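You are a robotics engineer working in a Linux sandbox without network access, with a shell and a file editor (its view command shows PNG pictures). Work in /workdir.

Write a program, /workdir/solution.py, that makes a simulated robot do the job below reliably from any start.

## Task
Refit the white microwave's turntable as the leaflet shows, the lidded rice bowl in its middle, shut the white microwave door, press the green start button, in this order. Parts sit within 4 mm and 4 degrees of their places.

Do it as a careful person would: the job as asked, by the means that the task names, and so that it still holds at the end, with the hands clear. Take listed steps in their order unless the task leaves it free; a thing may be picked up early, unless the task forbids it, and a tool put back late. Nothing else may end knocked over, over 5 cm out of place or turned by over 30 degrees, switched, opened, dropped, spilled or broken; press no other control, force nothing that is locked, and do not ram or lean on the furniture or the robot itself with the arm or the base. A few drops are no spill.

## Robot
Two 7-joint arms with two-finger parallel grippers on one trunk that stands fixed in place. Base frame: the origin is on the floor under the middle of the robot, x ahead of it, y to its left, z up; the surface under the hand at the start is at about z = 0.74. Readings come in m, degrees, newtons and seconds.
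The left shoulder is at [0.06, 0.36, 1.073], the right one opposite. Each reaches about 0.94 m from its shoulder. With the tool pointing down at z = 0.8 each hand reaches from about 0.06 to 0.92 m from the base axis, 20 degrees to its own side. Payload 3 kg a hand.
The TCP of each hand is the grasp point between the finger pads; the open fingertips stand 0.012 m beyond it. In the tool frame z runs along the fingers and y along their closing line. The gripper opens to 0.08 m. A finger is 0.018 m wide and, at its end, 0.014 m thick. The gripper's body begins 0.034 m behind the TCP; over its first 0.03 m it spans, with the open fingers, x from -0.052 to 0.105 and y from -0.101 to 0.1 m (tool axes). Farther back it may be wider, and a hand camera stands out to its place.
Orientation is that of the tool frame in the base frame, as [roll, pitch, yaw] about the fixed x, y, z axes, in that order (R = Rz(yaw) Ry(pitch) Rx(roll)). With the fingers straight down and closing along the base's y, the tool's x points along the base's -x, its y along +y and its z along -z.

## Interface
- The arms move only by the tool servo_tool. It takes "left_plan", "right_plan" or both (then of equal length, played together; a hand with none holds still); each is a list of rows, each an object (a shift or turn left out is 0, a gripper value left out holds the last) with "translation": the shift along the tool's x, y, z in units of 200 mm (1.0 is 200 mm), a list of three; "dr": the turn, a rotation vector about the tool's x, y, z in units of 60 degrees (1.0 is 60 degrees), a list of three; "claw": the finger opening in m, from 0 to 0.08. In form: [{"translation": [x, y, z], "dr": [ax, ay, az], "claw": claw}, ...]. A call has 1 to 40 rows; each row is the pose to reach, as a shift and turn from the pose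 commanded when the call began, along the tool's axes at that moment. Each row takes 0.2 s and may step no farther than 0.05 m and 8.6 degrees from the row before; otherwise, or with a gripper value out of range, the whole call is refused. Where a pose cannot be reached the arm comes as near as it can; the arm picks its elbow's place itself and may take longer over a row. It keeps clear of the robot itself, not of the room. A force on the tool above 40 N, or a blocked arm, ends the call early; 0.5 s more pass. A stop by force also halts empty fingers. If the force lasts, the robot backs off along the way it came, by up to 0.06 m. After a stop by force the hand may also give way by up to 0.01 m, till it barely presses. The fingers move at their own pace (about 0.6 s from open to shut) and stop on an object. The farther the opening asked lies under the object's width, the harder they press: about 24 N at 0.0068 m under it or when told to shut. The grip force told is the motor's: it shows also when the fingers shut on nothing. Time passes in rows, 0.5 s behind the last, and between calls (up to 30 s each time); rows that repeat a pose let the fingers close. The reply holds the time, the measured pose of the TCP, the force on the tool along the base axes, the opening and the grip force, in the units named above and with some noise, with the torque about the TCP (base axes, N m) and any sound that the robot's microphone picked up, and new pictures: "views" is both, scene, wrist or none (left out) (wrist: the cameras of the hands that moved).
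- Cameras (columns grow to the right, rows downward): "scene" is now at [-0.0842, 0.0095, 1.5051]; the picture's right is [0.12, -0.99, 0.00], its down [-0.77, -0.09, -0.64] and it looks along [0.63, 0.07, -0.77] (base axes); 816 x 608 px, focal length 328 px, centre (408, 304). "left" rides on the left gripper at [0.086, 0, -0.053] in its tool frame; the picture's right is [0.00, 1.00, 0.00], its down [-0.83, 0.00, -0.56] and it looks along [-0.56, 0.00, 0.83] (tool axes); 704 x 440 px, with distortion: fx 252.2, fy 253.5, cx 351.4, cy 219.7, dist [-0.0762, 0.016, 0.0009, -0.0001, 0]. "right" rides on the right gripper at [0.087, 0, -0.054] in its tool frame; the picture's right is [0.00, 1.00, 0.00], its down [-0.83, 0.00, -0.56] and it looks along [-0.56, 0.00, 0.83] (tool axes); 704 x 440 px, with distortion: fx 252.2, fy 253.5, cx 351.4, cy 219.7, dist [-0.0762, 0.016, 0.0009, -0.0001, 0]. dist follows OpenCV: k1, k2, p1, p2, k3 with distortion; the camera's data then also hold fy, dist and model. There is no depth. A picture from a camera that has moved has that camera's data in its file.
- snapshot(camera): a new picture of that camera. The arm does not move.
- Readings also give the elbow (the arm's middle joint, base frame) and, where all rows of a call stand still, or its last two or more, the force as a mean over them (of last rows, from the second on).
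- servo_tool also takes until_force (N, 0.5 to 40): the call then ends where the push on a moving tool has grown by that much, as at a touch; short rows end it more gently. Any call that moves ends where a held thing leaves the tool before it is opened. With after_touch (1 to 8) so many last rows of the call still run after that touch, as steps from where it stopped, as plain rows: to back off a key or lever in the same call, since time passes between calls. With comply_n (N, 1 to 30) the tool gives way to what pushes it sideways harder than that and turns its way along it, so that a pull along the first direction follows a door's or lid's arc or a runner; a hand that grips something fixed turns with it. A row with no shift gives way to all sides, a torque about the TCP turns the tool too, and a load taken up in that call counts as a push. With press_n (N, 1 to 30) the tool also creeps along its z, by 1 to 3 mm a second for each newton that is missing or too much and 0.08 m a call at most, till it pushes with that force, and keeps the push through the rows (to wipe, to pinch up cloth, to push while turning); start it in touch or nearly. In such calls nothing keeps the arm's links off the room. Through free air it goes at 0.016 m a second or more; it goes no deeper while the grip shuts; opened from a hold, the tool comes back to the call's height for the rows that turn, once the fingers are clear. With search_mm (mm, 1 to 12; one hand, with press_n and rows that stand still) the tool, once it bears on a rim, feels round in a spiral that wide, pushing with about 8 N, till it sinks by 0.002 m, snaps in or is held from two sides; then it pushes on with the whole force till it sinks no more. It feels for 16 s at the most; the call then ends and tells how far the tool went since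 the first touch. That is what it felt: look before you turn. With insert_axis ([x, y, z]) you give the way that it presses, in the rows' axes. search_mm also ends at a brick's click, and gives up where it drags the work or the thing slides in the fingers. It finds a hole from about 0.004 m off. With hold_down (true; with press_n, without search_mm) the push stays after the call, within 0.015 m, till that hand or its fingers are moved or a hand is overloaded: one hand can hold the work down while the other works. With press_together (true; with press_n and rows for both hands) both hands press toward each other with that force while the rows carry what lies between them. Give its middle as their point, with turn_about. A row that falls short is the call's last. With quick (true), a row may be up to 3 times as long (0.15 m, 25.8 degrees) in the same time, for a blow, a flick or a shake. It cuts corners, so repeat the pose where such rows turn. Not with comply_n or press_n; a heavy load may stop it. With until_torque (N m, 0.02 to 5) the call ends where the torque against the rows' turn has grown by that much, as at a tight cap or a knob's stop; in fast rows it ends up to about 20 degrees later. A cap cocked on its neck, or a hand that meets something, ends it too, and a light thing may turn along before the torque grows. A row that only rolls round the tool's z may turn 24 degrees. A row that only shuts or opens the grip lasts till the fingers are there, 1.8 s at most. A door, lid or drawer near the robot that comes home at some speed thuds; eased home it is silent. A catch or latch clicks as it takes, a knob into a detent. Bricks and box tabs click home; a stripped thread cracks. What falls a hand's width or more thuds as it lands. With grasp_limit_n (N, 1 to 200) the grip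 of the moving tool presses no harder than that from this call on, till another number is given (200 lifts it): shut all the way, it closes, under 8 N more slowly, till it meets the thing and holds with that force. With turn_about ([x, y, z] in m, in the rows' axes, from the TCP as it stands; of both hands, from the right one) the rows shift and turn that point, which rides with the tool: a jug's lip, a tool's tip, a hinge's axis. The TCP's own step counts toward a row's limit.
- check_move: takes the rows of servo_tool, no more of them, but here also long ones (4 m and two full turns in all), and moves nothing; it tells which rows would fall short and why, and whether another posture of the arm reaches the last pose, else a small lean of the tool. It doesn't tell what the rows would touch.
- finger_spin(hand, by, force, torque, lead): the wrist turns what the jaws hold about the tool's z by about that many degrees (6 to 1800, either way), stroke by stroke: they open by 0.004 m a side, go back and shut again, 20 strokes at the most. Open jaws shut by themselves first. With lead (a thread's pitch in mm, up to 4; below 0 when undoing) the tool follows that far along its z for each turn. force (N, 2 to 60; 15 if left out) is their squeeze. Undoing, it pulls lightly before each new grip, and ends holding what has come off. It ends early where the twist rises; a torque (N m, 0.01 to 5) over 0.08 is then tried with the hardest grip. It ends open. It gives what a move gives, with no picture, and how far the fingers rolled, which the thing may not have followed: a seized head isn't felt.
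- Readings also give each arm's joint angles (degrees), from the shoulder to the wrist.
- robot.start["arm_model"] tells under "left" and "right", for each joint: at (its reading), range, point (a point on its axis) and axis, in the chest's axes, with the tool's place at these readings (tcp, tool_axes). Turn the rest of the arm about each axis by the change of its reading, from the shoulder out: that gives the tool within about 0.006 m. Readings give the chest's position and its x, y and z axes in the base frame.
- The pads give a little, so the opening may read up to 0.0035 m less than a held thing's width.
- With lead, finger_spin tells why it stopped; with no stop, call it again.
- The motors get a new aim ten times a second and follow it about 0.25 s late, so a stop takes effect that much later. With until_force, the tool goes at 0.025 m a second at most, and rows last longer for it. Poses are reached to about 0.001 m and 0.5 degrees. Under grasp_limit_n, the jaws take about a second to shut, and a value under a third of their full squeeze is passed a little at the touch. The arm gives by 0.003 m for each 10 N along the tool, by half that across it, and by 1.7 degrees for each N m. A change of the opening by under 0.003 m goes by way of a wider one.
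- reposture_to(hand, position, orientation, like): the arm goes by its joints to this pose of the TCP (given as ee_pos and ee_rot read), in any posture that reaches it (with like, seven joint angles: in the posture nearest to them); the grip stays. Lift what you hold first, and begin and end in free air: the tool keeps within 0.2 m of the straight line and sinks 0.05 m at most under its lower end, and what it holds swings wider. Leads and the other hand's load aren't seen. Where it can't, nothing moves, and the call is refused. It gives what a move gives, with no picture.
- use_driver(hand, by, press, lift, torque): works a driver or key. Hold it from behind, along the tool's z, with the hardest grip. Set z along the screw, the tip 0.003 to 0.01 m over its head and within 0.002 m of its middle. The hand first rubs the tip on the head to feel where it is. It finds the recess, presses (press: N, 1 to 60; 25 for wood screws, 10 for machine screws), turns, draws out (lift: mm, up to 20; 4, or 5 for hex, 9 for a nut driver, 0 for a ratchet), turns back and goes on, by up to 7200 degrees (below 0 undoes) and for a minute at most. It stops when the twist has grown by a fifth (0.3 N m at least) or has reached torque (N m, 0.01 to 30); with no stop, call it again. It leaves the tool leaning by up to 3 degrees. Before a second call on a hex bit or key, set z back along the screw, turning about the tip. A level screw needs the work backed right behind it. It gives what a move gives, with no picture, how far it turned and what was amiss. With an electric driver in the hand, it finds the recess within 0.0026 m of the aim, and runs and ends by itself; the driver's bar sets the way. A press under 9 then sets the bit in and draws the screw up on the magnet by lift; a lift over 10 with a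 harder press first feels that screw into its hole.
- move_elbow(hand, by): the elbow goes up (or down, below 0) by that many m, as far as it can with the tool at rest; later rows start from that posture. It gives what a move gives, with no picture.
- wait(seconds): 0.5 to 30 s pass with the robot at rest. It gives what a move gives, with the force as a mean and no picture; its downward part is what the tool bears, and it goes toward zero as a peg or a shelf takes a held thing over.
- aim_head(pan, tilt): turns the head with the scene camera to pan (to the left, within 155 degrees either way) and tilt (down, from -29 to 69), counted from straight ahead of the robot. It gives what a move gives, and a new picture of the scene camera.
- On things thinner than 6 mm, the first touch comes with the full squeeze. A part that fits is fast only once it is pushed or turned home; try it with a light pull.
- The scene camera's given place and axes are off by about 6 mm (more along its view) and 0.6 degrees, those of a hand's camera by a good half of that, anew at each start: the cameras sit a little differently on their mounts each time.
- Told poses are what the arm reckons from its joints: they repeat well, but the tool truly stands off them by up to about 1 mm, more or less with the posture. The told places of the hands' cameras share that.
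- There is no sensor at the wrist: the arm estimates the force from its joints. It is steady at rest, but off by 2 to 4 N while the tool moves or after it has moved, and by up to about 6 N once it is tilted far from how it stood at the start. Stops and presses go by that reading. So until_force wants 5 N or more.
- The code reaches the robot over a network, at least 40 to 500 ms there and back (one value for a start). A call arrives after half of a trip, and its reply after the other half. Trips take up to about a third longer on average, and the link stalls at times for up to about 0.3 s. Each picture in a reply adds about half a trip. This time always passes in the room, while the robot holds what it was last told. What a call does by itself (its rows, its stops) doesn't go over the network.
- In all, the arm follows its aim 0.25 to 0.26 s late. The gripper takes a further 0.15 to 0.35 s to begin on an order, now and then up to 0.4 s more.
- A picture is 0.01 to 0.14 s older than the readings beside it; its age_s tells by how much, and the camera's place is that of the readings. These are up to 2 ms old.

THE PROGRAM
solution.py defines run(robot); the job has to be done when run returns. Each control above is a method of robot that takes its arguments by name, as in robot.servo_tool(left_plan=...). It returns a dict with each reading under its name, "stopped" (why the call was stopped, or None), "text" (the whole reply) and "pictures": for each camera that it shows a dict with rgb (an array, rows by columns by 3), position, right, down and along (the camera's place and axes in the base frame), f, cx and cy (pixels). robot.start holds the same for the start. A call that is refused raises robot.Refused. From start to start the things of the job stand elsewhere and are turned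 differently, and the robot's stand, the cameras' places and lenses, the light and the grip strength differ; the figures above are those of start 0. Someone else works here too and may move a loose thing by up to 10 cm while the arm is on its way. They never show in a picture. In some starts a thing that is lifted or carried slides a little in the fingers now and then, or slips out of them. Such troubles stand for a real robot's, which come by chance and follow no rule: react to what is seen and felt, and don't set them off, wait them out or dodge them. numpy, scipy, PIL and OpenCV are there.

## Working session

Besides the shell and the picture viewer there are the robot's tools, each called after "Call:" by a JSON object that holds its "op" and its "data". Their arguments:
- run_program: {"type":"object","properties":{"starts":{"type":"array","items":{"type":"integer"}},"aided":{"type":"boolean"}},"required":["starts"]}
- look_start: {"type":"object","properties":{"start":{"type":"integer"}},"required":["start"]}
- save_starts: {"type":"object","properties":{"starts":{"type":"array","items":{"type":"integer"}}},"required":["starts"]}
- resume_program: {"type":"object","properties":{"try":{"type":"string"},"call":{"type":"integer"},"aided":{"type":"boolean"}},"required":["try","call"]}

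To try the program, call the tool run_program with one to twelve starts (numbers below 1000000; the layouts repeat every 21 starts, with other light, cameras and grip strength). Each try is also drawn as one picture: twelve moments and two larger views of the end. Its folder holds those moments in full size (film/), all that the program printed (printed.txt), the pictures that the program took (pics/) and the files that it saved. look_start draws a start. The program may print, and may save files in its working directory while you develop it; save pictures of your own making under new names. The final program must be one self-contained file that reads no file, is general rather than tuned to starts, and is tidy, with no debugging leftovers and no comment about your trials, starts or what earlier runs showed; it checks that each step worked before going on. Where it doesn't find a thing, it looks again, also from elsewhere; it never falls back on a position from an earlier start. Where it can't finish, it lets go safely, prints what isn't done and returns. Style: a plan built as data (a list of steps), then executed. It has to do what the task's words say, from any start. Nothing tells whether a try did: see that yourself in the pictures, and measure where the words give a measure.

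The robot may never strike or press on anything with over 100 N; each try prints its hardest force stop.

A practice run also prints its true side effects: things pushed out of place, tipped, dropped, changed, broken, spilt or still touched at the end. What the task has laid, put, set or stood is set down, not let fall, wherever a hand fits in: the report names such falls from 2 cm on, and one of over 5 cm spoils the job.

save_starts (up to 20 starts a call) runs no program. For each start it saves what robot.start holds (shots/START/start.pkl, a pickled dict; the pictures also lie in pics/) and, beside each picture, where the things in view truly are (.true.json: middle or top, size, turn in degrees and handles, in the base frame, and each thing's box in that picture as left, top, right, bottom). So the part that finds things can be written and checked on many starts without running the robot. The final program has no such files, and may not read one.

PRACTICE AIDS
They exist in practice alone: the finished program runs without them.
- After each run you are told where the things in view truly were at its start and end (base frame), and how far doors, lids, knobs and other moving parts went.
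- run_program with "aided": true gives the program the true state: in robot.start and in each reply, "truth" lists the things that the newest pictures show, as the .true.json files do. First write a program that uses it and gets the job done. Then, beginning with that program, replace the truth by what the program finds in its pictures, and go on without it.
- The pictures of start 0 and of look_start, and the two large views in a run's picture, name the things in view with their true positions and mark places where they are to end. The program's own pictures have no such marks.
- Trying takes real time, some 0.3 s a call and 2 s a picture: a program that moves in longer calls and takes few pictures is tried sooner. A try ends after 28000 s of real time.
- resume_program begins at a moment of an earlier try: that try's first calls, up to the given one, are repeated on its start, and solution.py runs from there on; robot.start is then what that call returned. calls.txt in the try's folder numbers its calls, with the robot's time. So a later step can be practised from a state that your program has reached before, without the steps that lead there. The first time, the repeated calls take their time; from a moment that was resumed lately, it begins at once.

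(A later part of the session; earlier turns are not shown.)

Call:
{"op": "run_program", "data": {"starts": [84,85,86,87,88,89,90,91,92,97,98,100], "aided": true}}

```text
start 84: the program ran to its end; ended at 532 s after 247 calls; force stops 0; side effects: none; picture: runs/056_start84/film.png
truly, at the start (base frame, m): roller ring middle [0.498, 0.214, 0.747], turned -86.0 degrees; small glass turntable middle [0.643, -0.276, 0.784], turned -85.0 degrees; bowl of lemon rice middle [0.442, 0.026, 0.767], turned -90.0 degrees; splatter lid middle [0.525, -0.112, 0.758], turned -85.0 degrees; drive coupler middle [0.513, 0.175, 0.746], turned -93.0 degrees; white microwave door middle [0.402, 0.315, 0.89], turned to 90.0 degrees (shut 0.0, open 90.0); green start button middle [0.566, -0.085, 0.812], slid to -0.0 (shut 0.0, open 0.003); turntable leaflet middle [0.717, 0.105, 1.153], turned -90.0 degrees; white microwave time dial middle [0.559, -0.063, 0.89], turned to 0.0 degrees (shut 0.0, open 300.0); red stop button middle [0.566, -0.041, 0.812], slid to -0.0 (shut 0.0, open 0.003); drying stand middle [0.643, -0.276, 0.76], turned -85.0 degrees
truly, at the end (base frame, m): roller ring middle [0.736, 0.159, 0.789], turned -101.0 degrees; drive coupler middle [0.73, 0.163, 0.789], turned 21.0 degrees; white microwave door middle [0.583, 0.159, 0.89], turned to -0.0 degrees (shut 0.0, open 90.0); green start button middle [0.566, -0.085, 0.812], slid to -0.0 (shut 0.0, open 0.003); red stop button middle [0.566, -0.041, 0.812], slid to -0.0 (shut 0.0, open 0.003); white microwave time dial middle [0.559, -0.063, 0.89], turned to 0.0 degrees (shut 0.0, open 300.0); drying stand middle [0.642, -0.275, 0.76], turned -85.0 degrees; turntable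 leaflet middle [0.717, 0.105, 1.153], turned -90.0 degrees
truly, parts that move: white microwave door turns from 0 (shut) to 90 (open) degrees: 90 at the start, -0 to 90 on the way, -0 at the end; green start button slides from 0 (shut) to 3 (open) mm: -0 at the start, -0 to 2.5 on the way, -0 at the end; white microwave time dial turns from 0 (shut) to 300 (open) degrees: 0 at the start, 0 to 0 on the way, 0 at the end; red stop button slides from 0 (shut) to 3 (open) mm: -0 at the start, -0 to -0 on the way, -0 at the end; turntable drive shaft turns from 0 (shut) to 90 (open) degrees: 0 at the start, 0 to 0.1 on the way, 0.1 at the end
DONE real 1239 s cpu 122

start 85: the program ran to its end; ended at 632 s after 266 calls; force stops 0; side effects: none; picture: runs/056_start85/film.png
truly, at the start (base frame, m): roller ring middle [0.495, 0.232, 0.747], turned -84.0 degrees; small glass turntable middle [0.638, -0.291, 0.784], turned -93.0 degrees; bowl of lemon rice middle [0.442, 0.026, 0.767], turned -90.0 degrees; splatter lid middle [0.544, -0.112, 0.758], turned -93.0 degrees; drive coupler middle [0.533, 0.124, 0.746], turned -86.0 degrees; white microwave door middle [0.402, 0.315, 0.89], turned to 90.0 degrees (shut 0.0, open 90.0); green start button middle [0.566, -0.085, 0.812], slid to -0.0 (shut 0.0, open 0.003); white microwave time dial middle [0.559, -0.063, 0.89], turned to 0.0 degrees (shut 0.0, open 300.0); turntable leaflet middle [0.766, 0.098, 1.153], turned -93.0 degrees; red stop button middle [0.566, -0.041, 0.812], slid to -0.0 (shut 0.0, open 0.003); turntable drive shaft middle [0.731, 0.16, 0.787], turned to 0.0 degrees (shut 0.0, open 90.0); drying stand middle [0.638, -0.291, 0.76], turned -93.0 degrees
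truly, at the end (base frame, m): roller ring middle [0.735, 0.159, 0.789], turned -101.0 degrees; drive coupler middle [0.729, 0.163, 0.789], turned 29.0 degrees; white microwave door middle [0.583, 0.159, 0.89], turned to -0.0 degrees (shut 0.0, open 90.0); green start button middle [0.566, -0.085, 0.812], slid to -0.0 (shut 0.0, open 0.003); red stop button middle [0.566, -0.041, 0.812], slid to -0.0 (shut 0.0, open 0.003); white microwave time dial middle [0.559, -0.063, 0.89], turned to 0.0 degrees (shut 0.0, open 300.0); drying stand middle [0.637, -0.291, 0.76], turned -94.0 degrees; turntable leaflet middle [0.766, 0.098, 1.153], turned -93.0 degrees
truly, parts that move: white microwave door turns from 0 (shut) to 90 (open) degrees: 90 at the start, 0 to 90 on the way, -0 at the end; green start button slides from 0 (shut) to 3 (open) mm: -0 at the start, -0 to 2.5 on the way, -0 at the end; white microwave time dial turns from 0 (shut) to 300 (open) degrees: 0 at the start, 0 to 0 on the way, 0 at the end; red stop button slides from 0 (shut) to 3 (open) mm: -0 at the start, -0 to -0 on the way, -0 at the end; turntable drive shaft turns from 0 (shut) to 90 (open) degrees: 0 at the start, -0.1 to 0 on the way, -0.1 at the end
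DONE real 1461 s cpu 129

start 86: the program ran to its end; ended at 599 s after 272 calls; force stops 0; side effects: none; picture: runs/056_start86/film.png
truly, at the start (base frame, m): roller ring middle [0.539, 0.183, 0.747], turned -85.0 degrees; small glass turntable middle [0.673, -0.325, 0.784], turned -84.0 degrees; bowl of lemon rice middle [0.492, -0.024, 0.767], turned -90.0 degrees; splatter lid middle [0.553, -0.163, 0.758], turned -84.0 degrees; drive coupler middle [0.559, 0.186, 0.746], turned -98.0 degrees; white microwave door middle [0.452, 0.265, 0.89], turned to 90.0 degrees (shut 0.0, open 90.0); green start button middle [0.616, -0.135, 0.812], slid to -0.0 (shut 0.0, open 0.003); white microwave time dial middle [0.609, -0.113, 0.89], turned to 0.0 degrees (shut 0.0, open 300.0); red stop button middle [0.616, -0.091, 0.812], slid to -0.0 (shut 0.0, open 0.003); turntable leaflet middle [0.792, 0.049, 1.153], turned -91.0 degrees; drying stand middle [0.673, -0.325, 0.76], turned -84.0 degrees; turntable drive shaft middle [0.781, 0.11, 0.787], turned to 0.0 degrees (shut 0.0, open 90.0)
truly, at the end (base frame, m): roller ring middle [0.786, 0.107, 0.789], turned -100.0 degrees; drive coupler middle [0.779, 0.113, 0.789], turned 31.0 degrees; white microwave door middle [0.633, 0.109, 0.89], turned to -0.0 degrees (shut 0.0, open 90.0); green start button middle [0.616, -0.135, 0.812], slid to -0.0 (shut 0.0, open 0.003); red stop button middle [0.616, -0.091, 0.812], slid to -0.0 (shut 0.0, open 0.003); white microwave time dial middle [0.609, -0.113, 0.89], turned to 0.0 degrees (shut 0.0, open 300.0); drying stand middle [0.672, -0.325, 0.76], turned -85.0 degrees; turntable leaflet middle [0.792, 0.049, 1.153], turned -91.0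 degrees
truly, parts that move: white microwave door turns from 0 (shut) to 90 (open) degrees: 90 at the start, -0 to 90 on the way, -0 at the end; green start button slides from 0 (shut) to 3 (open) mm: -0 at the start, -0 to 2.4 on the way, -0 at the end; white microwave time dial turns from 0 (shut) to 300 (open) degrees: 0 at the start, 0 to 0 on the way, 0 at the end; red stop button slides from 0 (shut) to 3 (open) mm: -0 at the start, -0 to -0 on the way, -0 at the end; turntable drive shaft turns from 0 (shut) to 90 (open) degrees: 0 at the start, 0 to 0.3 on the way, 0 at the end
DONE real 1394 s cpu 131

start 87: the program ran to its end; ended at 640 s after 298 calls; force stops 0; side effects: none; picture: runs/056_start87/film.png
truly, at the start (base frame, m): roller ring middle [0.524, 0.179, 0.747], turned -78.0 degrees; small glass turntable middle [0.67, -0.351, 0.784], turned -97.0 degrees; bowl of lemon rice middle [0.492, -0.024, 0.767], turned -90.0 degrees; splatter lid middle [0.589, -0.165, 0.758], turned -97.0 degrees; drive coupler middle [0.613, 0.028, 0.746], turned -92.0 degrees; white microwave door middle [0.452, 0.265, 0.89], turned to 90.0 degrees (shut 0.0, open 90.0); green start button middle [0.616, -0.135, 0.812], slid to -0.0 (shut 0.0, open 0.003); white microwave time dial middle [0.609, -0.113, 0.89], turned to 0.0 degrees (shut 0.0, open 300.0); turntable leaflet middle [0.767, 0.055, 1.153], turned -90.0 degrees; red stop button middle [0.616, -0.091, 0.812], slid to -0.0 (shut 0.0, open 0.003); drying stand middle [0.67, -0.351, 0.76], turned -97.0 degrees
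truly, at the end (base frame, m): roller ring middle [0.786, 0.109, 0.789], turned -90.0 degrees; small glass turntable middle [0.781, 0.11, 0.8], turned -5.0 degrees; bowl of lemon rice middle [0.781, 0.111, 0.828], turned -16.0 degrees; splatter lid middle [0.781, 0.111, 0.867], turned -51.0 degrees; drive coupler middle [0.78, 0.113, 0.789], turned 16.0 degrees; white microwave door middle [0.633, 0.109, 0.89], turned to -0.0 degrees (shut 0.0, open 90.0); green start button middle [0.616, -0.135, 0.812], slid to -0.0 (shut 0.0, open 0.003); red stop button middle [0.616, -0.091, 0.812], slid to -0.0 (shut 0.0, open 0.003); white microwave time dial middle [0.609, -0.113, 0.89], turned to 0.0 degrees (shut 0.0, open 300.0); drying stand middle [0.668, -0.35, 0.76], turned -99.0 degrees; turntable leaflet middle [0.767, 0.055, 1.153], turned -90.0 degrees
truly, parts that move: white microwave door turns from 0 (shut) to 90 (open) degrees: 90 at the start, -0 to 90 on the way, -0 at the end; green start button slides from 0 (shut) to 3 (open) mm: -0 at the start, -0 to 2.5 on the way, -0 at the end; white microwave time dial turns from 0 (shut) to 300 (open) degrees: 0 at the start, 0 to 0 on the way, 0 at the end; red stop button slides from 0 (shut) to 3 (open) mm: -0 at the start, -0 to -0 on the way, -0 at the end; turntable drive shaft turns from 0 (shut) to 90 (open) degrees: 0 at the start, 0 to 0.3 on the way, 0.3 at the end
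put the lid on the bowl: the lid has sagged in the fingers
DONE real 1478 s cpu 138

start 88: the program ran to its end; ended at 541 s after 228 calls; force stops 0; side effects: none; picture: runs/056_start88/film.png
truly, at the start (base frame, m): roller ring middle [0.552, 0.161, 0.747], turned -84.0 degrees; small glass turntable middle [0.658, -0.345, 0.784], turned -93.0 degrees; bowl of lemon rice middle [0.492, -0.024, 0.767], turned -90.0 degrees; splatter lid middle [0.564, -0.165, 0.758], turned -93.0 degrees; drive coupler middle [0.602, 0.0, 0.746], turned -73.0 degrees; white microwave door middle [0.452, 0.265, 0.89], turned to 90.0 degrees (shut 0.0, open 90.0); green start button middle [0.616, -0.135, 0.812], slid to -0.0 (shut 0.0, open 0.003); white microwave time dial middle [0.609, -0.113, 0.89], turned to 0.0 degrees (shut 0.0, open 300.0); turntable leaflet middle [0.769, 0.049, 1.153], turned -92.0 degrees; red stop button middle [0.616, -0.091, 0.812], slid to -0.0 (shut 0.0, open 0.003); drying stand middle [0.658, -0.345, 0.76], turned -93.0 degrees
truly, at the end (base frame, m): roller ring middle [0.786, 0.108, 0.789], turned -101.0 degrees; drive coupler middle [0.779, 0.113, 0.789], turned 37.0 degrees; white microwave door middle [0.633, 0.11, 0.89], turned to -0.0 degrees (shut 0.0, open 90.0); green start button middle [0.616, -0.135, 0.812], slid to -0.0 (shut 0.0, open 0.003); red stop button middle [0.616, -0.091, 0.812], slid to -0.0 (shut 0.0, open 0.003); white microwave time dial middle [0.609, -0.113, 0.89], turned to 0.0 degrees (shut 0.0, open 300.0); drying stand middle [0.657, -0.345, 0.76], turned -94.0 degrees; turntable drive shaft middle [0.781, 0.11, 0.787], turned to 106.9 degrees (shut 0.0, open 90.0);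 turntable leaflet middle [0.769, 0.049, 1.153], turned -92.0 degrees
truly, parts that move: white microwave door turns from 0 (shut) to 90 (open) degrees: 90 at the start, -0 to 90 on the way, -0 at the end; green start button slides from 0 (shut) to 3 (open) mm: -0 at the start, -0 to 2.5 on the way, -0 at the end; white microwave time dial turns from 0 (shut) to 300 (open) degrees: 0 at the start, 0 to 0 on the way, 0 at the end; red stop button slides from 0 (shut) to 3 (open) mm: -0 at the start, -0 to -0 on the way, -0 at the end; turntable drive shaft turns from 0 (shut) to 90 (open) degrees: 0 at the start, -1.1 to 106.9 on the way, 106.9 at the end
DONE real 1248 s cpu 109

start 89: the program ran to its end; ended at 585 s after 280 calls; force stops 0; side effects: none; picture: runs/056_start89/film.png
truly, at the start (base frame, m): roller ring middle [0.574, 0.146, 0.747], turned 60.0 degrees; small glass turntable middle [0.637, -0.397, 0.784], turned -98.0 degrees; bowl of lemon rice middle [0.525, -0.058, 0.767], turned -83.0 degrees; splatter lid middle [0.558, -0.211, 0.758], turned -98.0 degrees; drive coupler middle [0.442, -0.212, 0.746], turned -107.0 degrees; white microwave door middle [0.452, 0.215, 0.89], turned to 90.0 degrees (shut 0.0, open 90.0); green start button middle [0.616, -0.185, 0.812], slid to -0.0 (shut 0.0, open 0.003); white microwave time dial middle [0.609, -0.163, 0.89], turned to 0.0 degrees (shut 0.0, open 300.0); turntable leaflet middle [0.767, 0.005, 1.153], turned -90.0 degrees; red stop button middle [0.616, -0.141, 0.812], slid to -0.0 (shut 0.0, open 0.003); drying stand middle [0.637, -0.397, 0.76], turned -98.0 degrees
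truly, at the end (base frame, m): roller ring middle [0.779, 0.063, 0.789], turned 30.0 degrees; small glass turntable middle [0.781, 0.06, 0.8], turned -6.0 degrees; bowl of lemon rice middle [0.781, 0.061, 0.828], turned 16.0 degrees; splatter lid middle [0.781, 0.061, 0.867], turned -72.0 degrees; drive coupler middle [0.78, 0.063, 0.789], turned 15.0 degrees; white microwave door middle [0.633, 0.059, 0.89], turned to -0.0 degrees (shut 0.0, open 90.0); green start button middle [0.616, -0.185, 0.812], slid to -0.0 (shut 0.0, open 0.003); red stop button middle [0.616, -0.141, 0.812], slid to -0.0 (shut 0.0, open 0.003); white microwave time dial middle [0.609, -0.163, 0.89], turned to 0.0 degrees (shut 0.0, open 300.0); drying stand middle [0.636, -0.397, 0.76], turned -98.0 degrees; turntable leaflet middle [0.767, 0.005, 1.153], turned -90.0 degrees
truly, parts that move: white microwave door turns from 0 (shut) to 90 (open) degrees: 90 at the start, 0 to 90 on the way, -0 at the end; green start button slides from 0 (shut) to 3 (open) mm: -0 at the start, -0 to 2.5 on the way, -0 at the end; white microwave time dial turns from 0 (shut) to 300 (open) degrees: 0 at the start, 0 to 0 on the way, 0 at the end; red stop button slides from 0 (shut) to 3 (open) mm: -0 at the start, -0 to -0 on the way, -0 at the end; turntable drive shaft turns from 0 (shut) to 90 (open) degrees: 0 at the start, -0.2 to 0 on the way, -0.2 at the end
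DONE real 1391 s cpu 130

start 90: the program ran to its end; ended at 600 s after 276 calls; force stops 0; side effects: none; picture: runs/056_start90/film.png
truly, at the start (base frame, m): roller ring middle [0.546, 0.067, 0.747], turned -85.0 degrees; small glass turntable middle [0.672, -0.423, 0.784], turned -82.0 degrees; bowl of lemon rice middle [0.492, -0.124, 0.767], turned -90.0 degrees; splatter lid middle [0.545, -0.266, 0.758], turned -82.0 degrees; drive coupler middle [0.625, 0.003, 0.746], turned -118.0 degrees; white microwave door middle [0.452, 0.165, 0.89], turned to 90.0 degrees (shut 0.0, open 90.0); green start button middle [0.616, -0.235, 0.812], slid to -0.0 (shut 0.0, open 0.003); white microwave time dial middle [0.609, -0.213, 0.89], turned to 0.0 degrees (shut 0.0, open 300.0); red stop button middle [0.616, -0.191, 0.812], slid to -0.0 (shut 0.0, open 0.003); turntable leaflet middle [0.791, -0.06, 1.153], turned -91.0 degrees; drying stand middle [0.672, -0.423, 0.76], turned -82.0 degrees
truly, at the end (base frame, m): roller ring middle [0.786, 0.009, 0.789], turned -101.0 degrees; small glass turntable middle [0.781, 0.01, 0.8], turned 0.0 degrees; bowl of lemon rice middle [0.781, 0.011, 0.828], turned -7.0 degrees; splatter lid middle [0.782, 0.012, 0.867], turned -38.0 degrees; drive coupler middle [0.78, 0.013, 0.789], turned 21.0 degrees; white microwave door middle [0.633, 0.01, 0.89], turned to -0.0 degrees (shut 0.0, open 90.0); green start button middle [0.616, -0.235, 0.812], slid to -0.0 (shut 0.0, open 0.003); red stop button middle [0.616, -0.191, 0.812], slid to -0.0 (shut 0.0, open 0.003); white microwave time dial middle [0.609, -0.213, 0.89], turned to 0.0 degrees (shut 0.0, open 300.0); drying stand middle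 [0.671, -0.422, 0.76], turned -82.0 degrees; turntable leaflet middle [0.791, -0.06, 1.153], turned -91.0 degrees
truly, parts that move: white microwave door turns from 0 (shut) to 90 (open) degrees: 90 at the start, 0 to 90 on the way, -0 at the end; green start button slides from 0 (shut) to 3 (open) mm: -0 at the start, -0 to 2.5 on the way, -0 at the end; white microwave time dial turns from 0 (shut) to 300 (open) degrees: 0 at the start, 0 to 0 on the way, 0 at the end; red stop button slides from 0 (shut) to 3 (open) mm: -0 at the start, -0 to -0 on the way, -0 at the end; turntable drive shaft turns from 0 (shut) to 90 (open) degrees: 0 at the start, -0.2 to 0 on the way, -0.1 at the end
put the lid on the bowl: the right arm did not get through: stopped (right hand): the held thing left the tool; the commanded pose is now the measured one
DONE real 1411 s cpu 146

start 91: the program ran to its end; ended at 686 s after 195 calls; force stops 1, the hardest at 40 N; side effects: none; picture: runs/056_start91/film.png
truly, at the start (base frame, m): roller ring middle [0.533, 0.115, 0.747], turned -82.0 degrees; small glass turntable middle [0.609, -0.381, 0.784], turned -90.0 degrees; bowl of lemon rice middle [0.442, -0.074, 0.767], turned -90.0 degrees; splatter lid middle [0.506, -0.207, 0.758], turned -90.0 degrees; drive coupler middle [0.59, 0.02, 0.746], turned -82.0 degrees; white microwave door middle [0.402, 0.215, 0.89], turned to 90.0 degrees (shut 0.0, open 90.0); green start button middle [0.566, -0.185, 0.812], slid to -0.0 (shut 0.0, open 0.003); turntable leaflet middle [0.725, -0.004, 1.153], turned -89.0 degrees; white microwave time dial middle [0.559, -0.163, 0.89], turned to 0.0 degrees (shut 0.0, open 300.0); turntable drive shaft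 middle [0.731, 0.06, 0.787], turned to 0.0 degrees (shut 0.0, open 90.0); red stop button middle [0.566, -0.141, 0.812], slid to -0.0 (shut 0.0, open 0.003); drying stand middle [0.609, -0.381, 0.76], turned -90.0 degrees
truly, at the end (base frame, m): roller ring middle [0.534, 0.116, 0.747], turned -82.0 degrees; small glass turntable middle [0.609, -0.381, 0.784], turned -90.0 degrees; drive coupler middle [0.607, 0.025, 0.746], turned -5.0 degrees; white microwave door middle [0.402, 0.215, 0.89], turned to 90.0 degrees (shut 0.0, open 90.0); turntable drive shaft middle [0.731, 0.06, 0.787], turned to 0.0 degrees (shut 0.0, open 90.0); turntable leaflet middle [0.725, -0.004, 1.153], turned -89.0 degrees
truly, parts that move: white microwave door turns from 0 (shut) to 90 (open) degrees: 90 at the start, 90 to 90 on the way, 90 at the end; green start button slides from 0 (shut) to 3 (open) mm: -0 at the start, -0 to -0 on the way, -0 at the end; white microwave time dial turns from 0 (shut) to 300 (open) degrees: 0 at the start, 0 to 0 on the way, 0 at the end; turntable drive shaft turns from 0 (shut) to 90 (open) degrees: 0 at the start, 0 to 0 on the way, 0 at the end; red stop button slides from 0 (shut) to 3 (open) mm: -0 at the start, -0 to -0 on the way, -0 at the end
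put the drive coupler on the shaft: the fingers missed the drive coupler
put the drive coupler on the shaft: the drive coupler was not found
put the drive coupler on the shaft: the drive coupler was not found
put the drive coupler on the shaft: there was no free way to fetch the drive coupler
put the drive coupler on the shaft: the drive coupler was not found
put the drive coupler on the shaft: the drive coupler was not found
put the drive coupler on the shaft: the drive coupler was not found
put the drive coupler on the shaft: the fingers missed the drive coupler
put the drive coupler on the shaft: there was no free way to fetch the drive coupler
put the drive coupler on the shaft: the drive coupler was not found
NOT DONE put the drive coupler on the shaft

start 92: the program ran to its end; ended at 570 s after 262 calls; force stops 0; side effects: none; picture: runs/056_start92/film.png
truly, at the start (base frame, m): roller ring middle [0.523, 0.13, 0.747], turned -67.0 degrees; small glass turntable middle [0.6, -0.4, 0.784], turned -94.0 degrees; bowl of lemon rice middle [0.431, -0.073, 0.767], turned -94.0 degrees; splatter lid middle [0.508, -0.22, 0.758], turned -94.0 degrees; drive coupler middle [0.57, -0.086, 0.746], turned -143.0 degrees; white microwave door middle [0.402, 0.215, 0.89], turned to 90.0 degrees (shut 0.0, open 90.0); green start button middle [0.566, -0.185, 0.812], slid to -0.0 (shut 0.0, open 0.003); white microwave time dial middle [0.559, -0.163, 0.89], turned to 0.0 degrees (shut 0.0, open 300.0); turntable leaflet middle [0.742, -0.008, 1.153], turned -90.0 degrees; red stop button middle [0.566, -0.141, 0.812], slid to -0.0 (shut 0.0, open 0.003); drying stand middle [0.6, -0.4, 0.76], turned -94.0 degrees
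truly, at the end (base frame, m): drive coupler middle [0.735, 0.06, 0.789], turned -97.0 degrees; white microwave door middle [0.583, 0.06, 0.89], turned to -0.0 degrees (shut 0.0, open 90.0); green start button middle [0.566, -0.185, 0.812], slid to -0.0 (shut 0.0, open 0.003); red stop button middle [0.566, -0.141, 0.812], slid to -0.0 (shut 0.0, open 0.003); white microwave time dial middle [0.559, -0.163, 0.89], turned to 0.0 degrees (shut 0.0, open 300.0); drying stand middle [0.598, -0.4, 0.76], turned -95.0 degrees; turntable drive shaft middle [0.731, 0.06, 0.787], turned to 103.6 degrees (shut 0.0, open 90.0); turntable leaflet middle [0.742, -0.008, 1.153], turned -90.0 degrees
truly, parts that move: white microwave door turns from 0 (shut) to 90 (open) degrees: 90 at the start, -0 to 90 on the way, -0 at the end; green start button slides from 0 (shut) to 3 (open) mm: -0 at the start, -0 to 2.5 on the way, -0 at the end; white microwave time dial turns from 0 (shut) to 300 (open) degrees: 0 at the start, 0 to 0 on the way, 0 at the end; red stop button slides from 0 (shut) to 3 (open) mm: -0 at the start, -0 to -0 on the way, -0 at the end; turntable drive shaft turns from 0 (shut) to 90 (open) degrees: 0 at the start, -0.4 to 103.6 on the way, 103.6 at the end
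DONE real 1342 s cpu 137

start 97: the program ran to its end; ended at 790 s after 316 calls; force stops 0; side effects: none; picture: runs/056_start97/film.png
truly, at the start (base frame, m): roller ring middle [0.524, 0.106, 0.747], turned -105.0 degrees; small glass turntable middle [0.613, -0.41, 0.784], turned -96.0 degrees; bowl of lemon rice middle [0.442, -0.074, 0.767], turned -90.0 degrees; splatter lid middle [0.528, -0.227, 0.758], turned -96.0 degrees; drive coupler middle [0.552, -0.029, 0.746], turned -111.0 degrees; white microwave door middle [0.402, 0.215, 0.89], turned to 90.0 degrees (shut 0.0, open 90.0); green start button middle [0.566, -0.185, 0.812], slid to -0.0 (shut 0.0, open 0.003); turntable leaflet middle [0.717, 0.005, 1.153], turned -90.0 degrees; white microwave time dial middle [0.559, -0.163, 0.89], turned to 0.0 degrees (shut 0.0, open 300.0); turntable drive shaft middle [0.731, 0.06, 0.787], turned to 0.0 degrees (shut 0.0, open 90.0); red stop button middle [0.566, -0.141, 0.812], slid to -0.0 (shut 0.0, open 0.003); drying stand middle [0.613, -0.41, 0.76], turned -96.0 degrees
truly, at the end (base frame, m): roller ring middle [0.737, 0.06, 0.789], turned -100.0 degrees; small glass turntable middle [0.731, 0.06, 0.8], turned 9.0 degrees; bowl of lemon rice middle [0.728, 0.063, 0.828], turned 44.0 degrees; splatter lid middle [0.729, 0.063, 0.867], turned -30.0 degrees; drive coupler middle [0.729, 0.063, 0.789], turned 30.0 degrees; white microwave door middle [0.583, 0.06, 0.89], turned to -0.0 degrees (shut 0.0, open 90.0); green start button middle [0.566, -0.185, 0.812], slid to -0.0 (shut 0.0, open 0.003); red stop button middle [0.566, -0.141, 0.812], slid to -0.0 (shut 0.0, open 0.003); white microwave time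 dial middle [0.559, -0.163, 0.89], turned to 0.0 degrees (shut 0.0, open 300.0); drying stand middle [0.611, -0.409, 0.76], turned -98.0 degrees; turntable leaflet middle [0.717, 0.005, 1.153], turned -90.0 degrees
truly, parts that move: white microwave door turns from 0 (shut) to 90 (open) degrees: 90 at the start, 0 to 90 on the way, -0 at the end; green start button slides from 0 (shut) to 3 (open) mm: -0 at the start, -0 to 2.5 on the way, -0 at the end; white microwave time dial turns from 0 (shut) to 300 (open) degrees: 0 at the start, 0 to 0 on the way, 0 at the end; turntable drive shaft turns from 0 (shut) to 90 (open) degrees: 0 at the start, 0 to 0 on the way, -0 at the end; red stop button slides from 0 (shut) to 3 (open) mm: -0 at the start, -0 to -0 on the way, -0 at the end
DONE real 1856 s cpu 182

start 98: the program ran to its end; ended at 613 s after 283 calls; force stops 0; side effects: none; picture: runs/056_start98/film.png
truly, at the start (base frame, m): roller ring middle [0.575, 0.019, 0.747], turned -89.0 degrees; small glass turntable middle [0.666, -0.492, 0.784], turned -88.0 degrees; bowl of lemon rice middle [0.492, -0.174, 0.767], turned -90.0 degrees; splatter lid middle [0.558, -0.32, 0.758], turned -88.0 degrees; drive coupler middle [0.418, -0.067, 0.746], turned 90.0 degrees; white microwave door middle [0.452, 0.115, 0.89], turned to 90.0 degrees (shut 0.0, open 90.0); green start button middle [0.616, -0.285, 0.812], slid to -0.0 (shut 0.0, open 0.003); white microwave time dial middle [0.609, -0.263, 0.89], turned to 0.0 degrees (shut 0.0, open 300.0); red stop button middle [0.616, -0.241, 0.812], slid to -0.0 (shut 0.0, open 0.003); drying stand middle [0.666, -0.492, 0.76], turned -88.0 degrees
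truly, at the end (base frame, m): roller ring middle [0.787, -0.042, 0.789], turned -110.0 degrees; drive coupler middle [0.785, -0.041, 0.789], turned -103.0 degrees; white microwave door middle [0.633, -0.04, 0.89], turned to -0.0 degrees (shut 0.0, open 90.0); green start button middle [0.616, -0.285, 0.812], slid to -0.0 (shut 0.0, open 0.003); red stop button middle [0.616, -0.241, 0.812], slid to -0.0 (shut 0.0, open 0.003); white microwave time dial middle [0.609, -0.263, 0.89], turned to 0.0 degrees (shut 0.0, open 300.0); drying stand middle [0.665, -0.491, 0.76], turned -89.0 degrees; turntable leaflet middle [0.805, -0.1, 1.153], turned -88.0 degrees
truly, parts that move: white microwave door turns from 0 (shut) to 90 (open) degrees: 90 at the start, -0 to 90 on the way, -0 at the end; green start button slides from 0 (shut) to 3 (open) mm: -0 at the start, -0 to 2.6 on the way, -0 at the end; white microwave time dial turns from 0 (shut) to 300 (open) degrees: 0 at the start, 0 to 0 on the way, 0 at the end; red stop button slides from 0 (shut) to 3 (open) mm: -0 at the start, -0 to -0 on the way, -0 at the end; turntable drive shaft turns from 0 (shut) to 90 (open) degrees: 0 at the start, -0.2 to 0 on the way, -0.2 at the end
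lay the roller ring in its track: the right arm found no free way
DONE real 1464 s cpu 167

start 100: the program ran to its end; ended at 610 s after 289 calls; force stops 0; side effects: none; picture: runs/056_start100/film.png
truly, at the start (base frame, m): roller ring middle [0.539, 0.079, 0.747], turned -76.0 degrees; small glass turntable middle [0.672, -0.444, 0.784], turned -95.0 degrees; bowl of lemon rice middle [0.492, -0.124, 0.767], turned -90.0 degrees; splatter lid middle [0.583, -0.262, 0.758], turned -95.0 degrees; drive coupler middle [0.562, 0.094, 0.746], turned -55.0 degrees; white microwave door middle [0.452, 0.165, 0.89], turned to 90.0 degrees (shut 0.0, open 90.0); green start button middle [0.616, -0.235, 0.812], slid to -0.0 (shut 0.0, open 0.003); white microwave time dial middle [0.609, -0.213, 0.89], turned to 0.0 degrees (shut 0.0, open 300.0); red stop button middle [0.616, -0.191, 0.812], slid to -0.0 (shut 0.0, open 0.003); turntable leaflet middle [0.785, -0.054, 1.153], turned -92.0 degrees
truly, at the end (base frame, m): roller ring middle [0.786, 0.01, 0.789], turned -91.0 degrees; small glass turntable middle [0.781, 0.01, 0.8], turned 3.0 degrees; bowl of lemon rice middle [0.781, 0.008, 0.828], turned 5.0 degrees; splatter lid middle [0.781, 0.008, 0.867], turned -5.0 degrees; drive coupler middle [0.78, 0.013, 0.789], turned 24.0 degrees; white microwave door middle [0.633, 0.009, 0.89], turned to -0.0 degrees (shut 0.0, open 90.0); green start button middle [0.616, -0.235, 0.812], slid to -0.0 (shut 0.0, open 0.003); red stop button middle [0.616, -0.191, 0.812], slid to -0.0 (shut 0.0, open 0.003); white microwave time dial middle [0.609, -0.213, 0.89], turned to 0.0 degrees (shut 0.0, open 300.0); drying stand middle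 [0.671, -0.443, 0.76], turned -96.0 degrees; turntable leaflet middle [0.785, -0.054, 1.153], turned -92.0 degrees
truly, parts that move: white microwave door turns from 0 (shut) to 90 (open) degrees: 90 at the start, -0 to 90 on the way, -0 at the end; green start button slides from 0 (shut) to 3 (open) mm: -0 at the start, -0 to 2.7 on the way, -0 at the end; white microwave time dial turns from 0 (shut) to 300 (open) degrees: 0 at the start, 0 to 0 on the way, 0 at the end; red stop button slides from 0 (shut) to 3 (open) mm: -0 at the start, -0 to -0 on the way, -0 at the end; turntable drive shaft turns from 0 (shut) to 90 (open) degrees: 0 at the start, -0.7 to 0 on the way, -0.7 at the end
DONE real 1419 s cpu 132
```

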